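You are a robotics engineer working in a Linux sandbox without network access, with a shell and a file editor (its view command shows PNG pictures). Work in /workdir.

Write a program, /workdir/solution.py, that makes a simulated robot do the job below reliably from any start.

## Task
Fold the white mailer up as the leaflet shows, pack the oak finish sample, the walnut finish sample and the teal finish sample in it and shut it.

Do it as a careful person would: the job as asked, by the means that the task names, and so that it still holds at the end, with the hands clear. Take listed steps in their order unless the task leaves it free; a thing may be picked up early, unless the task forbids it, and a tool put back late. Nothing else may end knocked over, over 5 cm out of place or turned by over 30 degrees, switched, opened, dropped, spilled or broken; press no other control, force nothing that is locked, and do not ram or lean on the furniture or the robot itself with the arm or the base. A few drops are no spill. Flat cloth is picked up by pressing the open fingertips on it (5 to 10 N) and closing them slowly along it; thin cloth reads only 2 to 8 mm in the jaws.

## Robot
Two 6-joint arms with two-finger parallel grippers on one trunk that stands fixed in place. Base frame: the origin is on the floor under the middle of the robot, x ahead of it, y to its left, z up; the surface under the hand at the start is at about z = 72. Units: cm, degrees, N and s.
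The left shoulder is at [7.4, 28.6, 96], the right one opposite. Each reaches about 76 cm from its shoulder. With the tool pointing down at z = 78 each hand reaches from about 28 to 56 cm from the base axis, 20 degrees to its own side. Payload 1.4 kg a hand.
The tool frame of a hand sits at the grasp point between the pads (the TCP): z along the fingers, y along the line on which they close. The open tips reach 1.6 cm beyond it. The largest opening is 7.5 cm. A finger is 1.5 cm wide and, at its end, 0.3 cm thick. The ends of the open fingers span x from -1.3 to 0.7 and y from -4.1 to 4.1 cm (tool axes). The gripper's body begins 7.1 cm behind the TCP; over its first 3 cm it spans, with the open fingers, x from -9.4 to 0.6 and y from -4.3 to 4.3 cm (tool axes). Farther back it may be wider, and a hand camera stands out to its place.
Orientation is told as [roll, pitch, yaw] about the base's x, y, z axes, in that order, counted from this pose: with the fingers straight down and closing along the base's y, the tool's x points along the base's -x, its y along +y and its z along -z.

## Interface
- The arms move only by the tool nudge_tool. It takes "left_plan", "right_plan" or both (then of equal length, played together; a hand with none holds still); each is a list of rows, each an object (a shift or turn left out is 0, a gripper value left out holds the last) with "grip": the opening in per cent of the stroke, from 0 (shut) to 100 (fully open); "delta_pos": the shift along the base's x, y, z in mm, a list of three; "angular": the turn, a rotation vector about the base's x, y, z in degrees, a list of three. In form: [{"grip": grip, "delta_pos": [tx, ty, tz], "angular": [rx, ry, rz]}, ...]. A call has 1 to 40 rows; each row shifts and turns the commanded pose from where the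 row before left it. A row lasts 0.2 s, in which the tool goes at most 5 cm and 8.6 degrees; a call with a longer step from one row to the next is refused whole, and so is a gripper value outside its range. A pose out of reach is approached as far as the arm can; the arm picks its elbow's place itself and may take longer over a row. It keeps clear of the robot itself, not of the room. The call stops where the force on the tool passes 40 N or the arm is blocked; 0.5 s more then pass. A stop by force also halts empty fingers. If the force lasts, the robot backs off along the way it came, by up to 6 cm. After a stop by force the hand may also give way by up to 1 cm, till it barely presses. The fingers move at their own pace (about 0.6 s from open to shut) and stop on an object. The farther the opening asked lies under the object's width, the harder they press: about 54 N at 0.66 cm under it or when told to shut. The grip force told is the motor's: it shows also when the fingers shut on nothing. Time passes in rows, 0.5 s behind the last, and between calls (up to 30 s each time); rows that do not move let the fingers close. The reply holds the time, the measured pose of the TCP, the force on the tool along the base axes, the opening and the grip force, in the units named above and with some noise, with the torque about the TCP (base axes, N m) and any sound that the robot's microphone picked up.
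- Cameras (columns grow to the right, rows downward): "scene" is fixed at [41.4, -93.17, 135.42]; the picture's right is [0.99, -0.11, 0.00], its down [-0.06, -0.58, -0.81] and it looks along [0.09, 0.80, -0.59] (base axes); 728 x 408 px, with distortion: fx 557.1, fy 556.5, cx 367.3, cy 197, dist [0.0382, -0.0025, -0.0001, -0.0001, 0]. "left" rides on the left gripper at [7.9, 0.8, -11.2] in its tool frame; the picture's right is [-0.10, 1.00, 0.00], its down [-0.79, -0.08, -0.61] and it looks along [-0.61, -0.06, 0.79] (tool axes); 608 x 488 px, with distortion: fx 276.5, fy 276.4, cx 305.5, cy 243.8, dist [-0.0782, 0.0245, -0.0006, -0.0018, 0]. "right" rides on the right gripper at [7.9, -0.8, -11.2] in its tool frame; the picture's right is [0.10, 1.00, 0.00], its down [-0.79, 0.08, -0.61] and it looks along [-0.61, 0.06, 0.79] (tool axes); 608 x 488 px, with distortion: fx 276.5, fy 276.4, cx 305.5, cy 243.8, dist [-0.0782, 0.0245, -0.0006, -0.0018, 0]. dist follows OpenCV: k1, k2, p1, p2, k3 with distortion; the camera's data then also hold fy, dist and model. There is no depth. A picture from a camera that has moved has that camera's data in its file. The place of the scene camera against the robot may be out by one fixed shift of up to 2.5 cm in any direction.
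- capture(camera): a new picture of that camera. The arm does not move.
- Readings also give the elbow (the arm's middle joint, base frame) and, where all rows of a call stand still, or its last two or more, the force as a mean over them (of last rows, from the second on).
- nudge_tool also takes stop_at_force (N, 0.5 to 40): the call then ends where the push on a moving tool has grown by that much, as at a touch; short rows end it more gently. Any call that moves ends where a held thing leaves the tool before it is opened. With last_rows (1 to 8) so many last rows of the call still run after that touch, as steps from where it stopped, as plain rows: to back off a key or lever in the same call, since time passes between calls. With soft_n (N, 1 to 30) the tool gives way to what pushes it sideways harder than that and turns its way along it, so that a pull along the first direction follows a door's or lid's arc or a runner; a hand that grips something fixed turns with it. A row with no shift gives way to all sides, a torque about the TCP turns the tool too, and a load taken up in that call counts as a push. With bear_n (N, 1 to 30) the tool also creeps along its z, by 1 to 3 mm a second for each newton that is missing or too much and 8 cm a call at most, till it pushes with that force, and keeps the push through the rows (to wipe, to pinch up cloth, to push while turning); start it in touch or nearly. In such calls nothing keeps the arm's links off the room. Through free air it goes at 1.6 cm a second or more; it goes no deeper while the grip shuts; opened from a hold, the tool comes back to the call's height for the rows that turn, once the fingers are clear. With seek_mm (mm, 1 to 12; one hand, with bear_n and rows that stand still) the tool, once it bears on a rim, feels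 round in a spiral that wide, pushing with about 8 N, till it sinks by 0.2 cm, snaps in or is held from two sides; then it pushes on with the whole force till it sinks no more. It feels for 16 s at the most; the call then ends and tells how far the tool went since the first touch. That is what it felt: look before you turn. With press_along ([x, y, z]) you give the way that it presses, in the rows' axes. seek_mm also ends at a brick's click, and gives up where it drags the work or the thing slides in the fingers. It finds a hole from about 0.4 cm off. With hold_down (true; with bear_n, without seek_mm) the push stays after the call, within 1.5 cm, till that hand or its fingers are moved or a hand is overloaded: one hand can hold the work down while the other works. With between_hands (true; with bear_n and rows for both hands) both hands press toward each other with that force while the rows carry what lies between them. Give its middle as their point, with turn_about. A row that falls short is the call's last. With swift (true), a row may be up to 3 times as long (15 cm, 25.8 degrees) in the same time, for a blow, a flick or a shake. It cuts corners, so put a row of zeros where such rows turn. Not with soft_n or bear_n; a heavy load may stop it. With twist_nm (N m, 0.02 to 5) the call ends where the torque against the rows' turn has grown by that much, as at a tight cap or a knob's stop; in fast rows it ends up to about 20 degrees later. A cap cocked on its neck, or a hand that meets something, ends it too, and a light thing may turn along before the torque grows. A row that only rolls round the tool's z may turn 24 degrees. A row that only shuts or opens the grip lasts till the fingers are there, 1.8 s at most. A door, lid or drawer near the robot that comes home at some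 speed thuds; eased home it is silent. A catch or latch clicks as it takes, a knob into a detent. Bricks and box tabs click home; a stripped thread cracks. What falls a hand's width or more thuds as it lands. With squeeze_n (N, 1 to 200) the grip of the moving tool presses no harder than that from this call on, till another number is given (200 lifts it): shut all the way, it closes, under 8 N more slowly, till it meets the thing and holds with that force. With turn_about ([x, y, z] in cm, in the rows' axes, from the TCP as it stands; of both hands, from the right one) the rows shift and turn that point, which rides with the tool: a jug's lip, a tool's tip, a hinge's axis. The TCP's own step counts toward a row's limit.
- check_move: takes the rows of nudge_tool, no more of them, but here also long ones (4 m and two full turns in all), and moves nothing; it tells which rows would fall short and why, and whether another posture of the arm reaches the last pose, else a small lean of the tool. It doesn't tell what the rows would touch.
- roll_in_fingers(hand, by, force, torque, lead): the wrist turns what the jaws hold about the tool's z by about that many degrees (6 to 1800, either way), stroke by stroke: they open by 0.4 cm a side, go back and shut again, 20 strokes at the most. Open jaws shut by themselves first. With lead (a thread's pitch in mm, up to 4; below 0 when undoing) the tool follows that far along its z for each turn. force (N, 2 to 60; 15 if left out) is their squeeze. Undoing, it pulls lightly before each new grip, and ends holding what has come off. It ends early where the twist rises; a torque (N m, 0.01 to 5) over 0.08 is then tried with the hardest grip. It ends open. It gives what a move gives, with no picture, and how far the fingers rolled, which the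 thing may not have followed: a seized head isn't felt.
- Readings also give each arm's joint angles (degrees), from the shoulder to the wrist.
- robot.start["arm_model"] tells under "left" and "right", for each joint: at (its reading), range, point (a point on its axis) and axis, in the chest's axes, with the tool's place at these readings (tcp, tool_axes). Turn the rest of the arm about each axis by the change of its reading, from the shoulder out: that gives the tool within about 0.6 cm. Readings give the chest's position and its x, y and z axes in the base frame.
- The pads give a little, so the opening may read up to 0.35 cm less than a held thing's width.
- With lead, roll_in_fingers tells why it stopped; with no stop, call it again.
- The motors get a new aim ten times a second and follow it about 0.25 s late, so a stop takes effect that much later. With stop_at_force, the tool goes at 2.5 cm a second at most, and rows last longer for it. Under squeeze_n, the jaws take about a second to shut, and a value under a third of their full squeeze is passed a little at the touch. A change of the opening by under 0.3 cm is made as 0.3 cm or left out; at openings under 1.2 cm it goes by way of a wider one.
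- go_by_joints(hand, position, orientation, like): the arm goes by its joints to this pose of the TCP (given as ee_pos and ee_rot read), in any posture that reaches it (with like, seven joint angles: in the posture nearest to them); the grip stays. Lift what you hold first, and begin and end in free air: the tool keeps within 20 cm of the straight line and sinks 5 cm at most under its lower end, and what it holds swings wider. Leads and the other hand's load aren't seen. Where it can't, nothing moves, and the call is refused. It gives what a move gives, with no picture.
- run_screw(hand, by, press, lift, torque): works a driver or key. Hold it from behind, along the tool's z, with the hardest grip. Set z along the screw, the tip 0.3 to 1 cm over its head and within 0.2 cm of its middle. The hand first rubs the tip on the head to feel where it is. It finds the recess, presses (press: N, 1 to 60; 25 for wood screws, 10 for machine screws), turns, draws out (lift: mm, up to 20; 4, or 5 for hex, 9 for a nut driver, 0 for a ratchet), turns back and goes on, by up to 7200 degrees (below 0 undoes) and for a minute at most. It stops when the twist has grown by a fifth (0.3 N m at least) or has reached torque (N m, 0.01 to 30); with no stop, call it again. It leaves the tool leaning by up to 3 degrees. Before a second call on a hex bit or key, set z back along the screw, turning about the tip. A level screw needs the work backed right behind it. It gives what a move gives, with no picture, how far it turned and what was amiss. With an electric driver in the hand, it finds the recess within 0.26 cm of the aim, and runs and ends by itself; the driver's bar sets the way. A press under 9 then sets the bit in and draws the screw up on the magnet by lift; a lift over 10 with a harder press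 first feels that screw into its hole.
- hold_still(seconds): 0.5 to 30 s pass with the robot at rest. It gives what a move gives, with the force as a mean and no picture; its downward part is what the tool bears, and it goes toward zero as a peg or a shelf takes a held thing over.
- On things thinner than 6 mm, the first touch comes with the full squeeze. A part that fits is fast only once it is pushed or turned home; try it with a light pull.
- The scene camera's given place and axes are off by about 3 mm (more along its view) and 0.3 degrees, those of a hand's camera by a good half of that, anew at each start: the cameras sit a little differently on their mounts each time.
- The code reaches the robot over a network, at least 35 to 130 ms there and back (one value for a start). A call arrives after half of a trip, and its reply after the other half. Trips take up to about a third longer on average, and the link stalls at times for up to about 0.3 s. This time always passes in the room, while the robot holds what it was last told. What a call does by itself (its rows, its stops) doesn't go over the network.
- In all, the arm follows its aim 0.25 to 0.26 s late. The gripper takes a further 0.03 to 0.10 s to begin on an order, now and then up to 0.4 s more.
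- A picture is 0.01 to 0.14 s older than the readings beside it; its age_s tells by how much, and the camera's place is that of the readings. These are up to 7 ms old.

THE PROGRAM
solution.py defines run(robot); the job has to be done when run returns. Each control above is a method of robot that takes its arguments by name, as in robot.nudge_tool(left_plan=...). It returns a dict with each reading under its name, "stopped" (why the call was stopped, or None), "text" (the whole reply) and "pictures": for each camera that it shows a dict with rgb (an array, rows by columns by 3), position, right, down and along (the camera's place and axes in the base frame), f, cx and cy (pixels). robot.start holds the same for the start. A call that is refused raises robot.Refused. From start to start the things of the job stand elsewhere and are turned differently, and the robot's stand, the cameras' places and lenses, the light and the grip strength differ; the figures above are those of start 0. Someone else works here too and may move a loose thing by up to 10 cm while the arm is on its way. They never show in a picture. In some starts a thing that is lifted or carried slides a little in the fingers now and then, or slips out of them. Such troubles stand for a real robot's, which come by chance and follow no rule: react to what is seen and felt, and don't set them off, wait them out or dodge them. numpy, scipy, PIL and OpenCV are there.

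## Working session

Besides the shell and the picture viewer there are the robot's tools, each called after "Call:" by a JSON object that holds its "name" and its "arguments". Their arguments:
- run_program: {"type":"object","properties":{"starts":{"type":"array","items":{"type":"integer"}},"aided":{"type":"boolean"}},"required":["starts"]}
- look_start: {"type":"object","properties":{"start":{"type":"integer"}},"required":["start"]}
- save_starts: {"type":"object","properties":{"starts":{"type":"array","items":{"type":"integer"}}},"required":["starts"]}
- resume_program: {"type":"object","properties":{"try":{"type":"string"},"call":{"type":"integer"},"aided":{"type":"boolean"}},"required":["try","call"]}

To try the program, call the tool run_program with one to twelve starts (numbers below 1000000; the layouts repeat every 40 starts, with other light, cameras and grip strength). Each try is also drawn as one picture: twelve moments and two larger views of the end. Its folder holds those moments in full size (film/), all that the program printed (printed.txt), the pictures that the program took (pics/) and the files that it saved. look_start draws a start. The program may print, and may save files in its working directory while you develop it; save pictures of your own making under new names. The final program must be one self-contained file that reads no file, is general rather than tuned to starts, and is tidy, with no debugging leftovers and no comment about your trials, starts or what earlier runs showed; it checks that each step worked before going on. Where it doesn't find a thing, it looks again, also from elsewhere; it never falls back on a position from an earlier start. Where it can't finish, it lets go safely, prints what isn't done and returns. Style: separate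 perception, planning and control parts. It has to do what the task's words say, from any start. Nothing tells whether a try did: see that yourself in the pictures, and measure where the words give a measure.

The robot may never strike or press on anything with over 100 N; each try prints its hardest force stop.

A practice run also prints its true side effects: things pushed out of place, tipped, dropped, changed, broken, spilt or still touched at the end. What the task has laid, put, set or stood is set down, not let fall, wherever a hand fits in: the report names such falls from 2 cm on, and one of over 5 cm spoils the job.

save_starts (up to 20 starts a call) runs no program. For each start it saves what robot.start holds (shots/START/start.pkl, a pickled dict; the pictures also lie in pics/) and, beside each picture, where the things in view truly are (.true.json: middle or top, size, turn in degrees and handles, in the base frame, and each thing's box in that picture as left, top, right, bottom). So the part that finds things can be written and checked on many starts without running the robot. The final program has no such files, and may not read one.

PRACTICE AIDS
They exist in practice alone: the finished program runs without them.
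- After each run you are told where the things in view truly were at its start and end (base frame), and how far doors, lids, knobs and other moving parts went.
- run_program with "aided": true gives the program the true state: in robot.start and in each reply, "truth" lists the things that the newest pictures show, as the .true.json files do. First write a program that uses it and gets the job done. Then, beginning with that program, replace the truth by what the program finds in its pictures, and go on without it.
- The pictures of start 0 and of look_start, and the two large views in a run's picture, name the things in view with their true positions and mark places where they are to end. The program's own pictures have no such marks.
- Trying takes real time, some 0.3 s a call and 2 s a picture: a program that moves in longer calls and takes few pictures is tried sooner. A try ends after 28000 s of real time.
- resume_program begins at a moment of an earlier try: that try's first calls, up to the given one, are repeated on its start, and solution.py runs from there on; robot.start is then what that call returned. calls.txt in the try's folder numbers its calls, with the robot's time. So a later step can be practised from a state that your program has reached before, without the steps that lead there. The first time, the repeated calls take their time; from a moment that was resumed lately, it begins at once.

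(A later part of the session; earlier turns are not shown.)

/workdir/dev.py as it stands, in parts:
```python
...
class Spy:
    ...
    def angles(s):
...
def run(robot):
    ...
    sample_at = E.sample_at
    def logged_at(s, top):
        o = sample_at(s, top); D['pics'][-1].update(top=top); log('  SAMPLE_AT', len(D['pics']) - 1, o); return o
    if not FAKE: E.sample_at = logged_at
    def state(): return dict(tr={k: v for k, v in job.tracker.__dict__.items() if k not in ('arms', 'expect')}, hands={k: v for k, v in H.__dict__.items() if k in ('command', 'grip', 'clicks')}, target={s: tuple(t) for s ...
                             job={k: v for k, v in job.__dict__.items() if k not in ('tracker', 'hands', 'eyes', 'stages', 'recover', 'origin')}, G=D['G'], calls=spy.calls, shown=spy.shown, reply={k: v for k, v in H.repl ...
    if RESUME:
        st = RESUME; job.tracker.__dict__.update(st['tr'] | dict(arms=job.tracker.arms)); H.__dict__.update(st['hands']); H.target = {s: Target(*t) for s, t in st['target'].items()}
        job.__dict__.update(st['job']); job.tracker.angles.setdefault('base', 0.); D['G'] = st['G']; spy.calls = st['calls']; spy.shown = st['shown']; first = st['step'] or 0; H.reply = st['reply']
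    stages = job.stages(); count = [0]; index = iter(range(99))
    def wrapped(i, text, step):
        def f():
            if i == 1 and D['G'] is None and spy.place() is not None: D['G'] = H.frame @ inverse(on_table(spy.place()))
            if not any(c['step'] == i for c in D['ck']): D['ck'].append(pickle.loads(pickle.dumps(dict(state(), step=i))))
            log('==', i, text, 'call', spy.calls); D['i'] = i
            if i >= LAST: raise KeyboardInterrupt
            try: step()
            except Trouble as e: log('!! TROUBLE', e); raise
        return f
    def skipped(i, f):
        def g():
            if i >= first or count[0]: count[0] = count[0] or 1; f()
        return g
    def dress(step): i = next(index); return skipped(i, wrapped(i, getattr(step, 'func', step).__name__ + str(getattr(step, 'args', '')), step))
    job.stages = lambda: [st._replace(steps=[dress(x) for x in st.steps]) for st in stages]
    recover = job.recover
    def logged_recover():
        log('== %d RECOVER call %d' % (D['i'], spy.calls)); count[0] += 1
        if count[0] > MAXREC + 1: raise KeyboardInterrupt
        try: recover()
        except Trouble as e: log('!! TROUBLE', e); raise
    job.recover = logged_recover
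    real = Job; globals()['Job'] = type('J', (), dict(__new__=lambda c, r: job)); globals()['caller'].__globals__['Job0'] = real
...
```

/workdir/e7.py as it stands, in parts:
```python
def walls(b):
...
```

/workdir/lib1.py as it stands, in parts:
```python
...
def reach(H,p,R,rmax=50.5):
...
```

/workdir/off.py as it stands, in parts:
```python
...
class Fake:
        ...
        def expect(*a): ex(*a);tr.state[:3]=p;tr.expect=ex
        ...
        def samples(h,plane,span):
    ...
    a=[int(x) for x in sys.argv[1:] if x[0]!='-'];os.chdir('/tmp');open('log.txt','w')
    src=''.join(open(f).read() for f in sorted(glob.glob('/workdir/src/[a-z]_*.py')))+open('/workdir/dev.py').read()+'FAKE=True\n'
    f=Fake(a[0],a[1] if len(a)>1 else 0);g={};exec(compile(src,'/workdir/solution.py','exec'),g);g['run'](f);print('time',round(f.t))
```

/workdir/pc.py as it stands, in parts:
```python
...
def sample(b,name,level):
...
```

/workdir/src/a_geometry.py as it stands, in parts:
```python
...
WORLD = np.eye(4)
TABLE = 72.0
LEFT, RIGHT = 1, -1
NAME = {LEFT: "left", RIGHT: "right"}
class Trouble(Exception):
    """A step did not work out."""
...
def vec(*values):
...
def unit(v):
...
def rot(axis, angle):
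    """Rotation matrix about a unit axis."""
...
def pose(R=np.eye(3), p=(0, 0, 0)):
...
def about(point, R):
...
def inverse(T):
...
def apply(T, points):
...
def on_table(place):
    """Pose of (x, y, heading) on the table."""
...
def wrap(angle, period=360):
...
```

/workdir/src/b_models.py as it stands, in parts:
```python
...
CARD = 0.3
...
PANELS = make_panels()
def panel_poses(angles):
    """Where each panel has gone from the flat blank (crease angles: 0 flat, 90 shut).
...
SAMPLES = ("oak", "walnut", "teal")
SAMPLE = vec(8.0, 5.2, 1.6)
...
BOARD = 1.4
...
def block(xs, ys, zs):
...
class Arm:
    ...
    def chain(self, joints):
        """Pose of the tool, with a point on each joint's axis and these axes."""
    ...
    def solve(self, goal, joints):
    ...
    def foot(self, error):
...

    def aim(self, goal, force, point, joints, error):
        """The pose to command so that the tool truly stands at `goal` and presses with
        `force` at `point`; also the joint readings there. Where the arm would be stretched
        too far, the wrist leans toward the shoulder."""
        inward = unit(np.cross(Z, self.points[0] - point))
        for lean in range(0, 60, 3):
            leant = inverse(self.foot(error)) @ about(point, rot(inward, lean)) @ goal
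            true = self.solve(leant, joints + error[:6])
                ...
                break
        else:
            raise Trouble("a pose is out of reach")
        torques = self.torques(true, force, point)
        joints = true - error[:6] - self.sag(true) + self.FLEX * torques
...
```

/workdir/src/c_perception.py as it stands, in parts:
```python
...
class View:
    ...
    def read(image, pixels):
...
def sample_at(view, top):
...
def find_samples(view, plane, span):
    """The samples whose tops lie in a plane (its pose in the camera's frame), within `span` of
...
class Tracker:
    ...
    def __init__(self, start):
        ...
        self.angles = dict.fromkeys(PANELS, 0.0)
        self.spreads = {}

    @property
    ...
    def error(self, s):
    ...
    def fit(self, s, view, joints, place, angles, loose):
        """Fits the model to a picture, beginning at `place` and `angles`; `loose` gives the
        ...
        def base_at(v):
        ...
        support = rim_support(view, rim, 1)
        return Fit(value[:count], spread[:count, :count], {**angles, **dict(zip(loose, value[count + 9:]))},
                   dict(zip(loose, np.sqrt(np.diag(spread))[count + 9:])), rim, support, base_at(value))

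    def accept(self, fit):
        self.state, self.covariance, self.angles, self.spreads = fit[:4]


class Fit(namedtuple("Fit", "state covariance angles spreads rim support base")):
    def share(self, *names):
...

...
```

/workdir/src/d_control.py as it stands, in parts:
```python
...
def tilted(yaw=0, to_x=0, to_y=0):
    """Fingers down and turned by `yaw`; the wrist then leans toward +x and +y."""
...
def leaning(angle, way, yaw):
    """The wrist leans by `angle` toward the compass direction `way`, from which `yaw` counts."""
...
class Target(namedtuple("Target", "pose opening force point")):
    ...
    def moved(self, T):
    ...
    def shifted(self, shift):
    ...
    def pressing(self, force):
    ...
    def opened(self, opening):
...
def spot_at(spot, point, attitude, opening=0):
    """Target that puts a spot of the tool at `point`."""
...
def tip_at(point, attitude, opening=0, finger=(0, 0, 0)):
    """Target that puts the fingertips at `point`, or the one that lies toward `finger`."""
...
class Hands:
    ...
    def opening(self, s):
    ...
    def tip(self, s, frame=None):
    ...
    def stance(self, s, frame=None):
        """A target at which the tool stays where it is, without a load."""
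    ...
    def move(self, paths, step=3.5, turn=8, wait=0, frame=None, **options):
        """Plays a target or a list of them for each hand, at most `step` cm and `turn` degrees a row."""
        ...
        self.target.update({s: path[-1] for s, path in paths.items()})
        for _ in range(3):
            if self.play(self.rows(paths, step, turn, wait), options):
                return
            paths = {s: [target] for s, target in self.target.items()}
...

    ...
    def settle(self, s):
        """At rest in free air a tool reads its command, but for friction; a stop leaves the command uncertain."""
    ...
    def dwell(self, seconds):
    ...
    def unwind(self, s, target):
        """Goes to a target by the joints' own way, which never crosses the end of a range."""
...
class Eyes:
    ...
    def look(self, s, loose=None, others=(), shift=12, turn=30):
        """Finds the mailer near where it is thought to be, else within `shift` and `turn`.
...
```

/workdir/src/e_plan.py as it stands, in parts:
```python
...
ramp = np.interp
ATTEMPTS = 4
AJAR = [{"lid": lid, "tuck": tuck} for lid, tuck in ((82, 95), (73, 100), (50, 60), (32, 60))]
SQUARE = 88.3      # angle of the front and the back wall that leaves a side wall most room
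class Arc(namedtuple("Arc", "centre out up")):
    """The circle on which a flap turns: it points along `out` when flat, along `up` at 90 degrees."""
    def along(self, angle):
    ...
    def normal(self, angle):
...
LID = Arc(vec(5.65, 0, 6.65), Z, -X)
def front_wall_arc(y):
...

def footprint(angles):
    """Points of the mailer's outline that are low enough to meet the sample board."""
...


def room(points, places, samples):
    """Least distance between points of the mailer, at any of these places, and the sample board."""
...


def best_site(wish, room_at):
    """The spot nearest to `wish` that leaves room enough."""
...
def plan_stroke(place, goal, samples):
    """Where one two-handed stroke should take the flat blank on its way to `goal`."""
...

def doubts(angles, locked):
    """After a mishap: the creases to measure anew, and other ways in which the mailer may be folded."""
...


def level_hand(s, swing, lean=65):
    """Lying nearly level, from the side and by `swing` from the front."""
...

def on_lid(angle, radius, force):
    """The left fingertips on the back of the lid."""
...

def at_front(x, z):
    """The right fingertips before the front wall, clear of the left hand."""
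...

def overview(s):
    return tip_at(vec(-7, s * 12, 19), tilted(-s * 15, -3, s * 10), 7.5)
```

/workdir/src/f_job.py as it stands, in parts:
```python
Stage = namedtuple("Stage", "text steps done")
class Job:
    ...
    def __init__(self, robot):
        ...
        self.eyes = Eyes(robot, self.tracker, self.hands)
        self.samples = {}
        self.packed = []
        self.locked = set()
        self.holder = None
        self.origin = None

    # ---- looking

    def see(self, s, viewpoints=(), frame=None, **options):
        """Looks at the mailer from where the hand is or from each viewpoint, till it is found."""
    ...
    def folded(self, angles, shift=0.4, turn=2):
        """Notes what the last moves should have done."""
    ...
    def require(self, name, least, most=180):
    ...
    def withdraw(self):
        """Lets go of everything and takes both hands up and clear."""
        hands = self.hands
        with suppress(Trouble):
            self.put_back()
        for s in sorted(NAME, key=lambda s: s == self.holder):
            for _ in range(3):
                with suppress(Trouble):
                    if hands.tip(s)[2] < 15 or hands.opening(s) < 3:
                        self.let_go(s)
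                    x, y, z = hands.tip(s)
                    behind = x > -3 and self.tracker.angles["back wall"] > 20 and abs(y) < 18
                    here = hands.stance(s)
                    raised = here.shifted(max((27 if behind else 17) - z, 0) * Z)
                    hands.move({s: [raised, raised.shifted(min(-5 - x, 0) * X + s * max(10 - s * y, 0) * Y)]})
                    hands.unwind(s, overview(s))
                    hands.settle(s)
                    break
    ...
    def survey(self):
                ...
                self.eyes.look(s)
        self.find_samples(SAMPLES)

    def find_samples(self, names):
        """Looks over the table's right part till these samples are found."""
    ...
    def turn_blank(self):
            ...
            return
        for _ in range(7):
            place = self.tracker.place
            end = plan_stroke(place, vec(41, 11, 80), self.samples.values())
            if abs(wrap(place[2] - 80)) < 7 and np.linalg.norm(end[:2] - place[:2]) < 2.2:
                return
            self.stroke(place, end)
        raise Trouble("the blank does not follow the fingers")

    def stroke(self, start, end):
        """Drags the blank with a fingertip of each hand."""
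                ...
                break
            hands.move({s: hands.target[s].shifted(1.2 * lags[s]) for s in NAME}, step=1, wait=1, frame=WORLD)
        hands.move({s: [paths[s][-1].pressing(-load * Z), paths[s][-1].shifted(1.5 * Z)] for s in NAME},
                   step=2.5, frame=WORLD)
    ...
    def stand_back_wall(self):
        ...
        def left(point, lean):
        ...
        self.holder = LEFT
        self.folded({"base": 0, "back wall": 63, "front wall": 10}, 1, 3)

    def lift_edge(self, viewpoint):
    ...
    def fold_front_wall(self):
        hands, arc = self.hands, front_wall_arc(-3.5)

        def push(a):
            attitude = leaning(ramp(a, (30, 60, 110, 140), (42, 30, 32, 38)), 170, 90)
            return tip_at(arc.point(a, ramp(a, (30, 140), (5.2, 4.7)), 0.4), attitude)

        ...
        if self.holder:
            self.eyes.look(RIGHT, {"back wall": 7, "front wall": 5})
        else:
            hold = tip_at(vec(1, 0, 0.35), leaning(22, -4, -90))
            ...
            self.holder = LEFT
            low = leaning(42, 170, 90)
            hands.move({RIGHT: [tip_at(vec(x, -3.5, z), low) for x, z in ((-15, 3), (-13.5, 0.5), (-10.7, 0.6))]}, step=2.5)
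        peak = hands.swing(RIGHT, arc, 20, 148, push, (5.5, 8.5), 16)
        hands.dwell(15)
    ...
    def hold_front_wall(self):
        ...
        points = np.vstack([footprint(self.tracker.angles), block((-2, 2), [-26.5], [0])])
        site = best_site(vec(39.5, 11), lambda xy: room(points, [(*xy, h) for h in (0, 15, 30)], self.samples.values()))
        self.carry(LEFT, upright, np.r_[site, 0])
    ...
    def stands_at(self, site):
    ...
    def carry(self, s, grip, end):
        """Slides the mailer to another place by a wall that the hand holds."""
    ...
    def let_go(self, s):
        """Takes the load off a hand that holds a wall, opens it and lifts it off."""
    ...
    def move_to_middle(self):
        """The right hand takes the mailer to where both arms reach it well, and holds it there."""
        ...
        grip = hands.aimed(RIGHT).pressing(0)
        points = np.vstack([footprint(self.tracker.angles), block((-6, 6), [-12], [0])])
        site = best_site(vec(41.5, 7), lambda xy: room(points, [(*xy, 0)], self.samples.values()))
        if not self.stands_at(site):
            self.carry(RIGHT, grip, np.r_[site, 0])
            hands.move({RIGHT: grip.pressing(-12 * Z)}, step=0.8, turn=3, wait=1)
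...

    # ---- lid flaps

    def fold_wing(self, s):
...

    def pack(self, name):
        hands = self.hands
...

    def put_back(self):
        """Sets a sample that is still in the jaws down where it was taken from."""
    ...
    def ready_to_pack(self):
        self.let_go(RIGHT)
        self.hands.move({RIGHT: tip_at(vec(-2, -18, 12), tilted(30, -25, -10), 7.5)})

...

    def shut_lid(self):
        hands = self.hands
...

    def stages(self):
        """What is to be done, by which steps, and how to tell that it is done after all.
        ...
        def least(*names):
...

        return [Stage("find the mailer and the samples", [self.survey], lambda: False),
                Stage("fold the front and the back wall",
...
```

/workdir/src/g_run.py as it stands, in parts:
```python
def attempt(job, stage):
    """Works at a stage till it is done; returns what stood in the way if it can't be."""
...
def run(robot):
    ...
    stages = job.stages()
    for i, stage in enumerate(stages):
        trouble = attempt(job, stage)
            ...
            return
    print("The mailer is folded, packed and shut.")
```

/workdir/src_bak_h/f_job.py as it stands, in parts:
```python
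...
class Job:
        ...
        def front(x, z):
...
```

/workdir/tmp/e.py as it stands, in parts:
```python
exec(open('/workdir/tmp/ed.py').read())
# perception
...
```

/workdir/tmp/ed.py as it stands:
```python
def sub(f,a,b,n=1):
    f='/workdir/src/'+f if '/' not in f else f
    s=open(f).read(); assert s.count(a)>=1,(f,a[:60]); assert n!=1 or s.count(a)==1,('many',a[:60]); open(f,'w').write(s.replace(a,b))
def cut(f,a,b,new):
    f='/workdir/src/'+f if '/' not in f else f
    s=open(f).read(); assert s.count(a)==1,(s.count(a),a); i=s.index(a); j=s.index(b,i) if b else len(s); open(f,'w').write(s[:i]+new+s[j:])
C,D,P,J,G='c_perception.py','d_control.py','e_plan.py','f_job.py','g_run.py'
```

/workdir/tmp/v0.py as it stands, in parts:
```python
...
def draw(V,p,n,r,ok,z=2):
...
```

View /workdir/z.png

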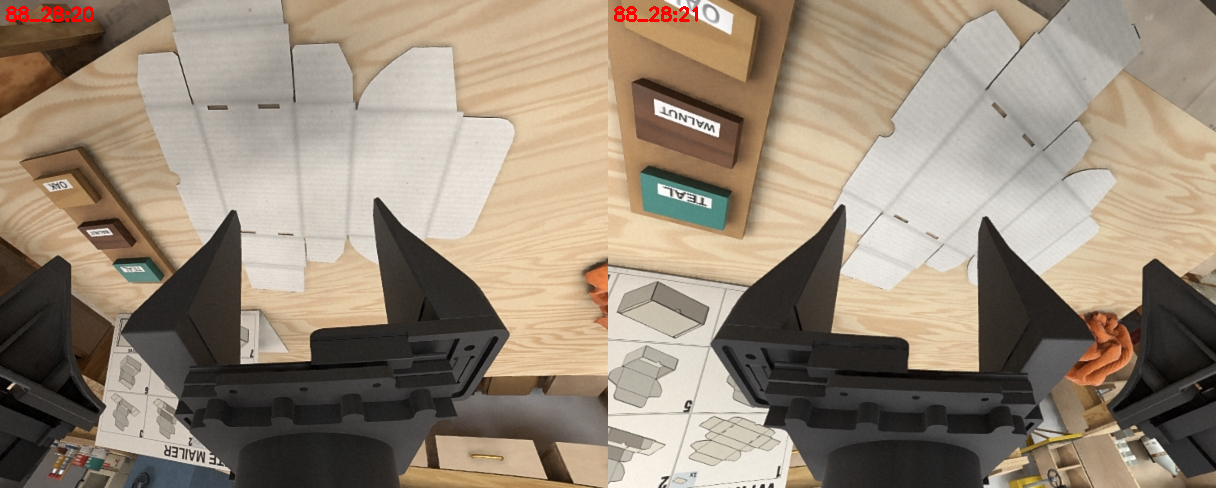

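```bash
cd /workdir
cat > tmp/e14.py <<'E'
exec(open('/workdir/tmp/ed.py').read())
B='b_models.py'
# ---- arm: strict reach
cut(B,'''    def aim(self, goal, force, point, joints, error):''','''        torques = self.torques(true, force, point)''','''    def reach(self, goal, joints, error):
        """The true joint angles at a true pose of the tool; None if it is out of easy reach."""
        goal = inverse(self.foot(error)) @ goal
        true = self.solve(goal, joints + error[:6])
        easy = true[2] - error[2] > 32 and true[3] - error[3] < 82
        return true if easy and abs(self.chain(true)[0] - goal).max() < 0.02 else None

    def aim(self, goal, force, point, joints, error):
        """The pose to command so that the tool truly stands at `goal` and presses with
        `force` at `point`; also the joint readings there. Where the arm would be stretched
        too far, the wrist leans toward the shoulder."""
        inward = unit(np.cross(Z, self.points[0] - point))
        for lean in range(0, 60, 3):
            true = self.reach(about(point, rot(inward, lean)) @ goal, joints, error)
            if true is not None:
                break
        else:
            raise Trouble("a pose is out of reach")
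''')
sub(C,"        self.spreads = {}\n","")
sub(C,'''        return Fit(value[:count], spread[:count, :count], {**angles, **dict(zip(loose, value[count + 9:]))},
                   dict(zip(loose, np.sqrt(np.diag(spread))[count + 9:])), rim, support, base_at(value))''','''        return Fit(value[:count], spread[:count, :count], {**angles, **dict(zip(loose, value[count + 9:]))},
                   rim, support, base_at(value))''')
sub(C,"self.state, self.covariance, self.angles, self.spreads = fit[:4]","self.state, self.covariance, self.angles = fit[:3]")
sub(C,'"state covariance angles spreads rim support base"','"state covariance angles rim support base"')
# ---- plan
cut(P,'def footprint(angles):','def room(','''def outline(angles):
    """Points along the edges of all panels."""
    poses = panel_poses(angles)
    return np.vstack([apply(poses[name], panel.rim[::6, :3]) for name, panel in PANELS.items()])


def footprint(angles):
    """Points of the mailer's outline that are low enough to meet the sample board."""
    points = outline(angles)
    return points[points[:, 2] < 3.5]


''')
sub(P,'''def doubts(angles, locked):''','''Grip = namedtuple("Grip", "site draw")
SAMPLE_GRIP = tip_at(vec(0, 0, 0.65), tilted(0, -35, 0), 7.4)


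def sample_grips(arm, error, sample, height):
    """The ways in which an arm can take a sample by its long sides, the best first: the frame
    of the grip, and the shift by which the sample has first to be drawn nearer."""
    heading = wrap(sample[2] - 45, 180) + 45
    across = rot(Z, heading) @ Y
    way = across * np.sign(across[:2] @ (arm.points[0, :2] - sample[:2]))
    grips = []
    for distance in (0, 4, 7, 10, 13):
        for yaw in (heading, heading - 180):
            site = pose(p=distance * way + height * Z) @ on_table((*sample[:2], yaw))
            goal = site @ SAMPLE_GRIP.pose
            if arm.reach(pose(p=-(0.3 + 0.15 * distance) * way) @ goal, arm.zero, error) is not None:
                grips.append(Grip(site, distance * way))
    return grips


def hand_room(grip, points):
    """Least distance between the hand, with its camera, and these points."""
    local = apply(inverse(grip.site @ SAMPLE_GRIP.pose), points)
    return min(np.linalg.norm(local - np.clip(local, low, high), axis=1).min() for low, high in (
        ((-6.5, -5, -6.3), (0.7, 5, 1.6)), ((-9.6, -5, -28), (0.7, 5, -6.3)), ((0, -3, -14), (10, 3, -9.5))))


def best_grip(grips, points):
    if not grips:
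        raise Trouble("a sample lies out of reach")
    return max(grips, key=lambda grip: min(hand_room(grip, points), 2))


def doubts(angles, locked):''')
cut(P,'def on_lid(angle','def overview','''def at_front(x, z, y=-1.5, lean=55):
    """The right fingertips before the front wall."""
    return tip_at(vec(x, y, z), leaning(lean, -116, -95))


def on_tuck(lid, fold, radius, behind=0.15, torques=(0, 0)):
    """The right fingertips on the tuck flap, bearing these torques on the lid's crease and the flap's."""
    flap = Arc(LID.point(lid, 11), LID.along(lid), LID.normal(lid))
    point = flap.point(fold, radius, behind)
    levers = [np.cross(-Y, point - arc.centre) for arc in (LID, flap)]
    return at_front(point[0], point[2]).pressing(np.linalg.solve([*levers, Y], [*torques, 0]))


''')
sub(P,"7.5)\n\n\n","7.5)\n\n\n",0)
sub(P,"((82, 95), (73, 100), (50, 60), (32, 60))","((82, 95), (70, 100), (52, 57), (32, 60))")
# ---- job
sub(J,'''        self.samples = {}
''','''        self.samples = {}
        self.board = []
''')
sub(J,'''        self.origin = None

    # ---- looking''','''        self.origin = None
        self.site = None

    # ---- looking''')
cut(J,'''            for _ in range(3):
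                with suppress(Trouble):
                    if hands.tip(s)[2] < 15''','''                    hands.unwind(s, overview(s))''','''            with suppress(Trouble):
                if hands.tip(s)[2] < 15 or hands.opening(s) < 3:
                    self.let_go(s)
            for _ in range(3):
                with suppress(Trouble):
                    x, y, z = hands.tip(s)
                    behind = x > -3 and self.tracker.angles["back wall"] > 20 and abs(y) < 18
                    under_tuck = self.tracker.angles["lid"] > 20 and x < -5
                    aside = s * max((15 if under_tuck else 10) - s * y, 0) * Y
                    here = hands.stance(s)
                    raised = here.shifted(max((27 if behind else 17) - z, 0) * Z)
                    hands.move({s: [here.shifted(aside) if under_tuck else raised,
                                    raised.shifted(min(-5 - x, 0) * X + aside)]})
''')
sub(J,'''        self.find_samples(SAMPLES)
''','''        self.find_samples(SAMPLES)
        self.board = list(self.samples.values())
''')
sub(J,"self.samples.values())\n            if abs(wrap(place[2] - 80))","self.board)\n            if abs(wrap(place[2] - 80))")
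sub(J,"for h in (0, 15, 30)], self.samples.values()))","for h in (0, 15, 30)], self.board))")
cut(J,'''        for _ in range(7):
            place = self.tracker.place''','''        raise Trouble("the blank does not''','''        slack = 0
        for tolerance in (7, 7, 7, 7, 8, 10, 12, 12):
            place = self.tracker.place
            end = plan_stroke(place, vec(41, 11, 80), self.board)
            if abs(wrap(place[2] - 80)) < tolerance and np.linalg.norm(end[:2] - place[:2]) < 2.2:
                return
            end[2] += np.clip(end[2] - place[2], -slack, slack)
            self.stroke(place, end)
            slack = min(0.4 * abs(wrap(end[2] - self.tracker.place[2])), 7)
''')
sub(J,'''            hands.move({s: hands.target[s].shifted(1.2 * lags[s]) for s in NAME}, step=1, wait=1, frame=WORLD)
''','''            hands.move({s: hands.target[s].shifted(0.5 * lags[s]).pressing(hands.target[s].force + lags[s].clip(-1.5, 1.5) * 1.6)
                        for s in NAME}, step=1, wait=1, frame=WORLD)
''')
sub(J,'''        self.folded({"base": 0, "back wall": 63, "front wall": 10}, 1, 3)
''','''        self.tracker.expect(self.tracker.place + 0.7 * hands.frame[:3, 0], 0.6, 2)
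        self.folded({"base": 0, "back wall": 62, "front wall": 12})
''')
sub(J,"ramp(a, (30, 140), (5.2, 4.7))","ramp(a, (30, 140), (5, 4.7))")
sub(J,'''            self.eyes.look(RIGHT, {"back wall": 7, "front wall": 5})
''','''            self.eyes.look(RIGHT, {"back wall": 5, "front wall": 4})
''')
sub(J,'''            low = leaning(42, 170, 90)
            hands.move({RIGHT: [tip_at(vec(x, -3.5, z), low) for x, z in ((-15, 3), (-13.5, 0.5), (-10.7, 0.6))]}, step=2.5)
''','''            hands.move({RIGHT: [tip_at(vec(x, -3.5, z), low) for x, z in ((-15, 3), (-13.5, 0.3), (-11.5, 0.3))]}, step=2.5)
        hands.move({RIGHT: tip_at(vec(-10.2, -3.5, 0.8), low).pressing(X)}, step=1.5)
''')
sub(J,'''        hands, arc = self.hands, front_wall_arc(-3.5)
''','''        hands, arc, low = self.hands, front_wall_arc(-3.5), leaning(42, 170, 90)
''')
cut(J,'''        points = np.vstack([footprint(self.tracker.angles), block((-6, 6), [-12], [0])])''','''            self.carry(RIGHT, grip''','''        low = np.vstack([footprint(self.tracker.angles), block((-6, 6), [-12], [0])])
        edges, grips = outline(self.tracker.angles), [self.grips(name) for name in SAMPLES if name not in self.packed]

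        def room_at(xy):
            points = apply(on_table((*xy, 0)), edges)
            return min([room(low, [(*xy, 0)], self.board)]
                       + [hand_room(best_grip(ways, points), points) - 0.9 for ways in grips if ways])

        self.site = site = best_site(vec(41.5, 7), room_at)
        if not self.stands_at(site):
''')
sub(J,'''    # ---- lid flaps
''','''    def keep_in_place(self):
        """Takes the open mailer back to its place if it has been moved."""
        if not self.stands_at(self.site) and self.tracker.angles["right wing"] < 30:
            self.move_to_middle()
            self.ready_to_pack()

    # ---- lid flaps
''')
cut(J,'''    def pack(self, name):''','''    def put_back(self):''','''    def grips(self, name, height=BOARD):
        return sample_grips(self.tracker.arms[RIGHT], self.tracker.error(RIGHT), self.samples[name], height)

    def grip(self, name, height=BOARD):
        return best_grip(self.grips(name, height), apply(self.hands.frame, outline(self.tracker.angles)))

    def packing_order(self):
        """A sample that has to be drawn nearer waits till those in its way are gone."""
        with suppress(Trouble, KeyError):
            return sorted(SAMPLES, key=lambda name: np.linalg.norm(self.grip(name).draw).round())
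        return SAMPLES

    def pack(self, name):
        hands = self.hands
        hands.move({LEFT: overview(LEFT)})
        for height in (BOARD, 0, BOARD, 0):
            if self.pick(name, height):
                break
        else:
            raise Trouble(f"the {name} sample could not be picked up")
        level = CARD + len(self.packed) * SAMPLE[2]
        down = tip_at(vec(0.6, -1, level + 0.65), tilted(0, -35, 0))
        over = down.shifted((8.9 - level) * Z - 0.8 * X)
        hands.move({RIGHT: BESIDE})
        self.folded({}, 0.2, 1)
        self.see(LEFT, loose={"lid": 2})
        for paths in ({LEFT: PACKING_VIEW}, {RIGHT: over}, {RIGHT: down.shifted(1.2 * Z)}):
            if hands.opening(RIGHT) < 4:
                raise Trouble(f"the {name} sample slipped out of the fingers")
            hands.move(paths)
        hands.move({RIGHT: down.pressing(-2 * Z)}, step=0.7, wait=1)
        hands.move({RIGHT: down.opened(6.8)}, wait=3)
        self.origin = None
        hands.move({RIGHT: [over.opened(6.8), BESIDE.opened(7.5)]})
        if not self.in_mailer(name):
            raise Trouble(f"the {name} sample is not seen in the mailer")

    def in_mailer(self, name):
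        """Looks whether a sample lies on top of those already packed."""
        self.hands.move({LEFT: PACKING_VIEW}, wait=1)
        top = vec(0.6, -1, CARD + (len(self.packed) + 1) * SAMPLE[2])
        if self.eyes.sample_at(LEFT, self.hands.frame @ pose(p=top)) == name:
            self.packed.append(name)
        return name in self.packed

    def close_in(self, name, height):
        """Looks at a sample from close by, and draws it nearer if need be. Returns the frame of the grip."""
        hands = self.hands
        for _ in range(6):
            x, y, _ = self.samples[name]
            grip = self.grip(name, height)
            hands.move({RIGHT: tip_at(vec(-2.5, 0, 10), tilted(0, -25, 0), 7.5)}, wait=1,
                       frame=pose(p=grip.draw * -0.5) @ grip.site)
            hands.settle(RIGHT)
            place = self.eyes.samples(RIGHT, pose(p=(x, y, TABLE + height + SAMPLE[2])), 16).get(name)
            if place is None:
                self.find_samples([name])
                continue
            self.samples[name] = place + (x, y, 0)
            seen = self.grip(name, height)
            if seen.draw.any():
                self.draw_nearer(name, seen.draw, height)
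            elif abs(seen.site - grip.site)[:2].max() < 2.5 and seen.site[:3, 0] @ grip.site[:3, 0] > 0.9:
                return seen.site
        raise Trouble(f"the {name} sample could not be brought within reach")

    def draw_nearer(self, name, shift, height):
        """Reaches over a sample with both fingertips and slides it toward the shoulder."""
        hands, distance = self.hands, np.linalg.norm(shift)
        site = on_table((*self.samples[name][:2], np.degrees(np.arctan2(-shift[1], -shift[0]))))

        def tips(x, z):
            return tip_at(vec(x, 0, height + z), tilted(0, -32, 0), 5)

        hands.move({RIGHT: [tips(2, 9), tips(5, 3.5)]}, frame=site)
        hands.move({RIGHT: [tips(5, 0.9), tips(3.7 - distance, 0.8)]}, step=1, wait=1, frame=site)
        hands.move({RIGHT: [tips(5 - distance, 1), tips(4 - distance, 8)]}, step=2.5, frame=site)
        self.samples[name] = self.samples[name] + shift

    def pick(self, name, height):
        """Takes a sample that lies `height` over the table by its long sides."""
        hands, site, shut = self.hands, self.close_in(name, height), SAMPLE_GRIP.opened(0)
        hands.move({RIGHT: SAMPLE_GRIP.shifted(2.5 * Z)}, frame=site)
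        hands.move({RIGHT: SAMPLE_GRIP}, step=0.6, wait=1, frame=site)
        hands.move({RIGHT: shut}, wait=4, frame=site, squeeze_n=40)
        self.origin = hands.target[RIGHT]
        hands.move({RIGHT: shut.shifted(3.5 * Z)}, step=1.5, wait=1, frame=site)
        if abs(hands.opening(RIGHT) - SAMPLE[1]) < 0.6:
            return True
        hands.move({RIGHT: [shut.shifted(Z), SAMPLE_GRIP.shifted(Z), SAMPLE_GRIP.shifted(Z), SAMPLE_GRIP.shifted(6 * Z)]},
                   step=1.5, frame=site, squeeze_n=200)
        return False

''')
sub(J,'''        hands.move({RIGHT: [shut.shifted(Z), SAMPLE_GRIP.shifted(Z), SAMPLE_GRIP.shifted(Z), SAMPLE_GRIP.shifted(6 * Z)]},
                   step=1.5, frame=site, squeeze_n=200)
''','''        if hands.opening(RIGHT) > 1:
            hands.move({RIGHT: [shut] + [SAMPLE_GRIP] * 4}, step=1, frame=site)
        hands.move({RIGHT: SAMPLE_GRIP.shifted(6 * Z)}, frame=site)
''')
sub(J,"        self.hands.move({RIGHT: tip_at(vec(-2, -18, 12), tilted(30, -25, -10), 7.5)})","        self.hands.move({RIGHT: BESIDE.shifted(2.5 * Z).opened(7.5)})")
sub(P,'''def overview(s):''','''BESIDE = tip_at(vec(-2, -17, 9.5), tilted(30, -27, -12))
PACKING_VIEW = tip_at(vec(-5, 17, 17), tilted(-28, -3, 16), 7.5)
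PARKED = at_front(-8, 9, -16)
PROP = tip_at(vec(10.15, -2.5, 0), tilted(-90, 0, 22), 4.5)


def overview(s):''')
cut(J,'''    def shut_lid(self):''','''    def stages(self):''','''    def crease_lid(self):
        """The left hand draws the lid most of the way down, while the right stops the mailer at
        its front. Let go, the lid stays half shut."""
        hands, start, flat = self.hands, self.tracker.angles["lid"], level_hand(LEFT, 35, 52)
        lower = -np.sign(flat[2, 1])

        def hook(a, push=2, bear=0):
            across = spot_at(vec(0.65, 0.8 * lower, -0.6), LID.point(a, 11.15) + Y, flat)
            top = spot_at(vec(0.3, 0.25 * lower, 1.6), LID.point(a, 9.4, 0.15), flat)
            shift = ramp(a, (52, 70), (0, 1)) * (top.pose - across.pose)[:3, 3]
            return across.shifted(shift).pressing(push * LID.normal(a) - bear * LID.along(a))

        hands.unwind(RIGHT, PARKED)
        if self.holder:
            self.let_go(LEFT)
        if start > 42:
            return
        above = hook(start, 0)
        hands.move({LEFT: [tip_at(vec(-3, 15, 18), level_hand(LEFT, 45, 50)), above.shifted((-3, 6, 5)), above.shifted(2.5 * Z)],
                    RIGHT: [at_front(-8, 4.5, -10), at_front(-7.5, 3.7), at_front(-6.2, 3.7)]})
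        hands.move({LEFT: hook(start, 0, 2)}, step=1, wait=1)
        hands.move({LEFT: [hook(a, 2, ramp(a, (15, 45), (2, 0.5))) for a in np.linspace(start, 52, 11)[1:]]}, step=1)
        hands.move({RIGHT: [at_front(-7.5, 3.7), at_front(-8, 4.5, -12), PARKED]}, step=2.5)
        hands.move({LEFT: [hook(a) for a in range(58, 89, 5)]}, step=1, wait=2)
        hands.move({LEFT: [hook(80, 1), hook(70, 1), hook(58, 0), hook(50, 0).shifted((1, 2, 4)), overview(LEFT)]},
                   step=2, wait=1)
        self.folded({"lid": 50, "tuck": 57}, 0.5, 2)
        self.see(LEFT, loose={"lid": 6, "tuck": 5}, others=AJAR[-1:])
        self.require("lid", 38)

    def shut_lid(self):
        """The left hand stands behind the mailer as a stop, while the right tucks the flap in and presses the lid down."""
        hands = self.hands

        def on_lid(a, force):
            x, _, z = LID.point(a, 9.2, 0.3)
            return at_front(x, z, lean=30).pressing(force * LID.normal(a))

        hands.move({LEFT: [PROP.shifted((-8, 14, 19)), PROP.shifted((1.5, 3, 15)), PROP.shifted((1.5, 0, 1.5))]})
        hands.move({LEFT: [PROP.shifted(0.6 * Z), PROP, PROP.pressing(-10 * Z)]}, step=0.7)
        if self.tracker.angles["lid"] < 62:
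            self.guide_tuck()
        lid = self.tracker.angles["lid"]
        hands.move({RIGHT: [at_front(-7, 15, -4, 40), on_lid(lid, 0).shifted(2.5 * Z)]}, step=2.5)
        hands.move({RIGHT: [on_lid(a, 2.5) for a in np.linspace(lid, 90, 5)]}, step=1, wait=1)
        for force in (6, 12):
            hands.move({RIGHT: on_lid(90, force)}, step=0.7, wait=2)
        hands.dwell(15)
        hands.move({RIGHT: [on_lid(90, 0), on_lid(90, 0).shifted((1, -1, 9)), PARKED.shifted(7 * Z)],
                    LEFT: [PROP, PROP.shifted((1.5, 0, 2)), PROP.shifted((1.5, 3, 15))]}, step=2)
        hands.move({LEFT: [PROP.shifted((-8, 14, 19)), overview(LEFT)]})
        hands.unwind(RIGHT, overview(RIGHT))
        self.folded({"lid": 90, "tuck": 90}, 0.6, 3)
        self.see(RIGHT, loose={"lid": 3}, others=AJAR)
        self.require("lid", 85)

    def guide_tuck(self):
        """Bends the tuck flap back and leads it down behind the front wall; the lid goes along."""
        hands, lid, rest = self.hands, self.tracker.angles["lid"], self.tracker.angles["tuck"]
        level, torque = min(lid, 50), 13
        hands.move({RIGHT: [on_tuck(lid, rest, 6, 3.5).shifted(-10 * Y), on_tuck(lid, rest, 4.8, 2)]}, step=2.5)
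        hands.move({RIGHT: [on_tuck(lid + t * (level - lid), rest + t * (116 - rest), 4.8 - 0.4 * t,
                                    torques=(3, 3 + t * (torque - 3))) for t in np.linspace(0, 1, 7)]}, step=0.8, wait=1)
        for lid in (level, level, 55, 60, 64, 67):
            aimed = hands.aimed(RIGHT)
            torque = np.clip(torque + 9 * (aimed.point - hands.tip(RIGHT)) @ unit(aimed.force), 5, 32)
            hands.move({RIGHT: on_tuck(lid, ramp(lid, (58, 67), (116, 112)), ramp(lid, (50, 67), (4.4, 3.7)),
                                       torques=(ramp(lid, (50, 67), (3, 14)), torque))}, step=0.8, wait=1)
        hands.move({RIGHT: [on_tuck(67, 102, 3.6, torques=(6, 4)), on_tuck(67, 100, 3, 2), at_front(-8, 12, -3)]}, step=1)
        self.folded({"lid": 66, "tuck": 101})

''')
cut(J,'''        return [Stage("find the mailer''',None,'''        yield Stage("find the mailer and the samples", [self.survey], lambda: False)
        yield Stage("fold the front and the back wall",
                    [self.turn_blank, self.stand_back_wall, self.fold_front_wall, self.fold_back_wall],
                    lambda: least("front wall", "back wall") >= 74)
        yield Stage("lock the right wall", [self.hold_front_wall, partial(self.fold_ears, RIGHT), self.square_walls,
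                                            partial(self.lock_wall, RIGHT)], lambda: RIGHT in self.locked)
        yield Stage("lock the left wall", [self.move_to_middle, partial(self.fold_ears, LEFT),
                                           partial(self.clear_wing, LEFT), partial(self.lock_wall, LEFT)],
                    lambda: LEFT in self.locked)
        yield Stage("fold the left wing", [self.move_to_middle, partial(self.fold_wing, LEFT), self.ready_to_pack],
                    lambda: least("left wing") >= 82)
        for name in self.packing_order():
            yield Stage(f"pack the {name} sample", [self.keep_in_place, partial(self.pack, name)],
                        partial(self.in_mailer, name))
        yield Stage("fold the right wing and the tuck flap",
                    [self.keep_in_place, self.hold_for_shutting, partial(self.fold_wing, RIGHT), self.fold_tuck],
                    lambda: least("right wing") >= 82 and least("tuck") >= 52)
        yield Stage("shut the lid", [self.crease_lid, self.shut_lid], lambda: least("lid") >= 85)
''')
cut(G,'''    for i, stage in enumerate(stages):''','''    print("The mailer is''','''    for stage in stages:
        trouble = attempt(job, stage)
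        if trouble:
            job.withdraw()
            print(f"Stopped, as {trouble}. Not done: {', '.join(left.text for left in (stage, *stages))}.")
            return
''')
sub('/workdir/dev.py',"job.stages = lambda: [st._replace(steps=[dress(x) for x in st.steps]) for st in stages]","job.stages = lambda: (st._replace(steps=[dress(x) for x in st.steps]) for st in stages)")
sub('/workdir/dev.py',"job.__dict__.update(st['job']);","job.__dict__.update(st['job']); job.board = job.board or list(job.samples.values()); job.site = job.tracker.place[:2] if job.site is None else job.site;")
E
python tmp/e14.py && python build.py rec=1 && cat off.py fake.py | head -150
```

```text
"""offline check: off.py START [-v] [seed]"""
import sys,pickle,numpy as np,os,glob
sys.path.insert(0,'/workdir/tmp')
import model as M; from geo import truth,start,mframe
from scipy.spatial.transform import Rotation as Rot
PLAT=dict(p=M.box((-20,15),(-36,36),(79,85.3)))
VERB='-v' in sys.argv;CARDS='-c' in sys.argv
class Fake:
    class Refused(Exception): pass
    def __init__(s,n,seed):
        st=start(n);s.start=st;s.T=truth(n);s.t=0;s.seed=seed;s.out=[];s.hist=[]
        s.P={h:M.H(M.rmat(st[h+'_ee_rot']),st[h+'_ee_pos']) for h in M.KIN}; s.q={h:np.delete(st[h+'_joint angles'],2) for h in M.KIN}; s.o={h:7.5 for h in M.KIN}
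    def attach(s,job,g):
        s.job=job;s.g=g;tr=job.tracker;c,a=mframe(s.T);p=np.r_[c,g['wrap'](np.degrees(a)+90)]
        if s.seed: tr.state[3:]+=np.random.default_rng(s.seed).normal(size=36)*np.tile(g['Arm'].SPREAD,2)
        ex=tr.expect
        def expect(*a): ex(*a);tr.state[:3]=p;tr.expect=ex
        tr.expect=expect
        def samples(h,plane,span):
            return {k:np.r_[np.array(s.T[k+' finish sample']['centre'][:2])-plane[:2,3],s.T[k+' finish sample']['yaw']] for k in g['SAMPLES']}
        job.eyes.samples=samples;job.eyes.sample_at=lambda h,t:g['SAMPLES'][len(job.packed)]
        aim=g['Arm'].aim;s.miss=s.lean=0
        def aim0(arm,goal,force,point,joints,error):
            c,j=aim(arm,goal,force*0,point,joints,error);T=arm.true_tool(j+arm.sag(j),error)
            s.miss=max(s.miss,np.linalg.norm(g['apply'](T@g['inverse'](goal),point)-point));s.lean=max(s.lean,np.linalg.norm(g['turn_vector'](T[:3,:3]@goal[:3,:3].T)));return c,j
        g['Arm'].aim=aim0
    def reply(s):
        r=dict(t=round(s.t,1),stopped=None,text='',pictures={})
        for h in M.KIN:
            r.update({h+'_ee_pos':s.P[h][:3,3].copy(),h+'_ee_rot':Rot.from_matrix(s.P[h][:3,:3]@M.R0).as_euler('xyz',degrees=True),h+'_opening':s.o[h],h+'_joint angles':np.insert(s.q[h],2,0)})
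        w=s.g['caller']() or ''
        if w.startswith(('pick','pack')): r['right_opening']=max(5.2,s.o['right'])
        if w.startswith('hold_side'): r['left_opening']=r['right_opening']=.9
        if w.startswith('press_hom'): r['text']='click click'
        if w.startswith('lift_edge'): s.job.tracker.angles['base']=12
        return r
    def hold_still(s,seconds): s.t+=seconds;return s.reply()
    def nudge_tool(s,left_plan=None,right_plan=None,**kw):
        pl={h:p for h,p in (('left',left_plan),('right',right_plan)) if p}; n=len(next(iter(pl.values()))); s.t+=0.2*n+0.6;g=s.g;tr=s.job.tracker
        cl=(99,'','');pc=(99,'');err=0;low=(99,'');lim={h:99 for h in pl};cards={};S_={'left':1,'right':-1}
        PP=g['panel_poses'](tr.angles);ob={k:M.ap(g['on_table'](tr.place)@PP[k],[[x,y,z] for x,y in P.outline for z in(0,.3)]) for k,P in g['PANELS'].items()}
        ob.update({k:M.ap(g['on_table'](v),M.box((-4,4),(-2.6,2.6),(0,3))) for k,v in s.job.samples.items() if k not in s.job.packed})
        for i in range(n):
            for h,p in pl.items():
                r=p[i];T=s.P[h];T[:3,3]+=np.array(r.get('delta_pos',[0,0,0]))/10;T[:3,:3]=Rot.from_rotvec(r.get('angular',[0,0,0]),degrees=True).as_matrix()@T[:3,:3]
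                if 'grip' in r: s.o[h]=r['grip']*0.075
                s.q[h],e=M.KIN[h].ik(T,s.q[h]);err=max(err,e);lim[h]=min(lim[h],np.abs(s.q[h][:,None]-M.KIN[h].lim).min())
            if i%2==0 or i==n-1:
                S={h:M.arm_shapes(h,s.q[h],s.o[h]) for h in M.KIN}
                cl=min(cl,M.clearance(S['left'],S['right'],skip=()))
                for h in pl:
                    pc=min(pc,M.clearance({k:v for k,v in S[h].items() if k not in('upper','elbow')},PLAT,skip=())[:2])
                    pc=min(pc,(min(v[:,0].min() for k,v in S[h].items() if k in('cam','rod','motor','m5','rail'))-11,'x11'))
                    arm=tr.arms[S_[h]];Tt=arm.true_tool(s.q[h]+arm.sag(s.q[h]),tr.error(S_[h]));hs={k:M.ap(Tt,v) for k,v in M.hand_shapes(s.o[h]).items()}
                    low=min(low,min((v[:,2].min()-72,k) for k,v in hs.items() if k not in('f1','f2')))
                    if CARDS:
                        for k,v in ob.items():
                            d=M.clearance(hs,{k:v},skip=())
                            if d[0]<.6: key=h[0]+'.'+(k if ' ' not in k else ''.join(w[0] for w in k.split()))+('' if d[1] in('f1','f2') else ':'+d[1]);cards[key]=min(cards.get(key,9),d[0])
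        bad=err>0.1 or s.miss>.3 or cl[0]<2.5 or pc[0]<2 or low[0]<0.5
        if bad or VERB or cards or s.lean>2: print('!!' if bad else '  ',g['caller'](),*(['ik%.1f'%err]*bool(err>.1)+['miss%.1f'%s.miss]*bool(s.miss>.3)+['lean%.0f'%s.lean]*bool(s.lean>2)+['arms %.1f %s %s'%cl]*(cl[0]<4)+['plat %.1f %s'%pc]*bool(pc[0]<3)+['low %.1f %s'%low]*bool(low[0]<1)),*['%s%s'%(k,'' if d<.05 else '~%.1f'%d) for k,d in cards.items()],*[f'{h[0]}{np.round(s.q[h]).astype(int)}' for h in pl if bad or VERB],np.round(tr.place) if bad else '')
        s.miss=s.lean=0
        return s.reply()
if __name__=='__main__':
    a=[int(x) for x in sys.argv[1:] if x[0]!='-'];os.chdir('/tmp');open('log.txt','w')
    src=''.join(open(f).read() for f in sorted(glob.glob('/workdir/src/[a-z]_*.py')))+open('/workdir/dev.py').read()+'FAKE=True\n'
    f=Fake(a[0],a[1] if len(a)>1 else 0);g={};exec(compile(src,'/workdir/solution.py','exec'),g);g['run'](f);print('time',round(f.t))
"""offline check: python fake.py START [x y]"""
import sys,pickle,numpy as np,os
sys.path.insert(0,'/workdir/tmp')
import model as M; from geo import truth,start
from scipy.spatial.transform import Rotation as Rot
PLAT=dict(p=M.box((-20,15),(-36,36),(79,85.3)))
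class Fake:
    class Refused(Exception): pass
    fake=True
    def __init__(s,st,T):
        s.start=dict(st,truth=list(T.values())); s.T=T; s.tag=''; s.obst=None; s.t=0
        s.P={h:M.H(M.rmat(st[h+'_ee_rot']),st[h+'_ee_pos']) for h in M.KIN}; s.q={h:np.delete(st[h+'_joint angles'],2) for h in M.KIN}; s.o={h:7.5 for h in M.KIN}; s.hist=[]; s.sunk={}
    def reply(s):
        r=dict(t=round(s.t,1),stopped=None,text='',truth=list(s.T.values()),pictures={})
        for h in M.KIN:
            r.update({h+'_ee_pos':s.P[h][:3,3].copy(),h+'_ee_rot':Rot.from_matrix(s.P[h][:3,:3]@M.R0).as_euler('xyz',degrees=True),h+'_force':[0,0,0],h+'_opening':s.o[h],h+'_finger_force':0,h+'_joint angles':np.insert(s.q[h],2,0)})
        return r
    def setcmd(s,cmd):
        for h,(p,R) in cmd.items(): s.P[h]=M.H(R,p)
    def capture(s,camera): return s.reply()
    def hold_still(s,seconds): s.t+=seconds;return s.reply()
    def nudge_tool(s,left_plan=None,right_plan=None,**kw):
        pl={h:p for h,p in (('left',left_plan),('right',right_plan)) if p}; n=len(next(iter(pl.values()))); s.t+=0.2*n+0.6
        bc=(99,'','');cl=(99,);pc=(99,);err=0;low=(99,);lim={h:99 for h in pl}
        for i in range(n):
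            for h,p in pl.items():
                r=p[i];T=s.P[h];T[:3,3]+=np.array(r.get('delta_pos',[0,0,0]))/10;T[:3,:3]=Rot.from_rotvec(r.get('angular',[0,0,0]),degrees=True).as_matrix()@T[:3,:3]
                if 'grip' in r: s.o[h]=r['grip']*0.075
                s.sunk[h]=max(0,72-min(M.ap(T,[0,g*s.o[h]/2,1.6])[2] for g in(1,-1)));s.q[h],e=M.KIN[h].ik(T,s.q[h]);err=max(err,e);lim[h]=min(lim[h],np.abs(s.q[h][:,None]-M.KIN[h].lim).min())
            if i%2==0 or i==n-1:
                S={h:M.arm_shapes(h,s.q[h],s.o[h]) for h in M.KIN}
                cl=min(cl,M.clearance(S['left'],S['right'],skip=()))
                for h in pl:
                    if s.obst is not None: bc=min(bc,M.clearance({h[0]+'.'+k:v for k,v in S[h].items()},s.obst,skip=()))
                    pc=min(pc,M.clearance({k:v for k,v in S[h].items() if k not in('upper','elbow')},PLAT,skip=()))
                    pc=min(pc,(min(v[:,0].min() for k,v in S[h].items() if k in('cam','rod','motor','m5','rail'))-13,'x13'))
                    low=min(low,min((v[:,2].min()-72+s.sunk[h],k) for k,v in S[h].items() if k not in('f1','f2')))
        s.hist.append((s.tag,{h:M.arm_shapes(h,s.q[h],s.o[h]) for h in M.KIN}))
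        bad=err>0.1 or cl[0]<1.5 or pc[0]<2 or low[0]<0.3 or bc[0]<0.7
        if bad or VERB: print('!!' if bad else '  ',s.tag,'ik%.1f'%err,'arms %.1f %s %s'%cl,'plat %.1f %s'%pc[:2],'low %.1f %s'%low,'card %.1f %s %s'%bc if bc[0]<90 else '',*[f'{h[0]}{np.round(s.q[h]).astype(int)} lim{lim[h]:.0f}' for h in pl])
        return s.reply()
VERB='-v' in sys.argv
if __name__=='__main__':
    a=[x for x in sys.argv[1:] if x!='-v'];T=truth(int(a[0]))
    if len(a)>1: T['white mailer'].update(tilt=0,centre=[float(a[1]),float(a[2]),72.1],yaw=-90+(float(a[3]) if len(a)>3 else 0))
    st=start(int(a[0]))
    if 'None' not in open('/workdir/resume.py').read(): r=pickle.load(open('/workdir/tmp/resume.pkl','rb'));st.update(r);T.update({t['name']:t for t in r.get('truth',[])})
    f=Fake(st,T);g={};exec(open('/workdir/solution.py').read(),g);os.chdir('/tmp');g['run'](f);print('time',round(f.t))
    pickle.dump(f.hist,open('/workdir/tmp/hist.pkl','wb'))
```

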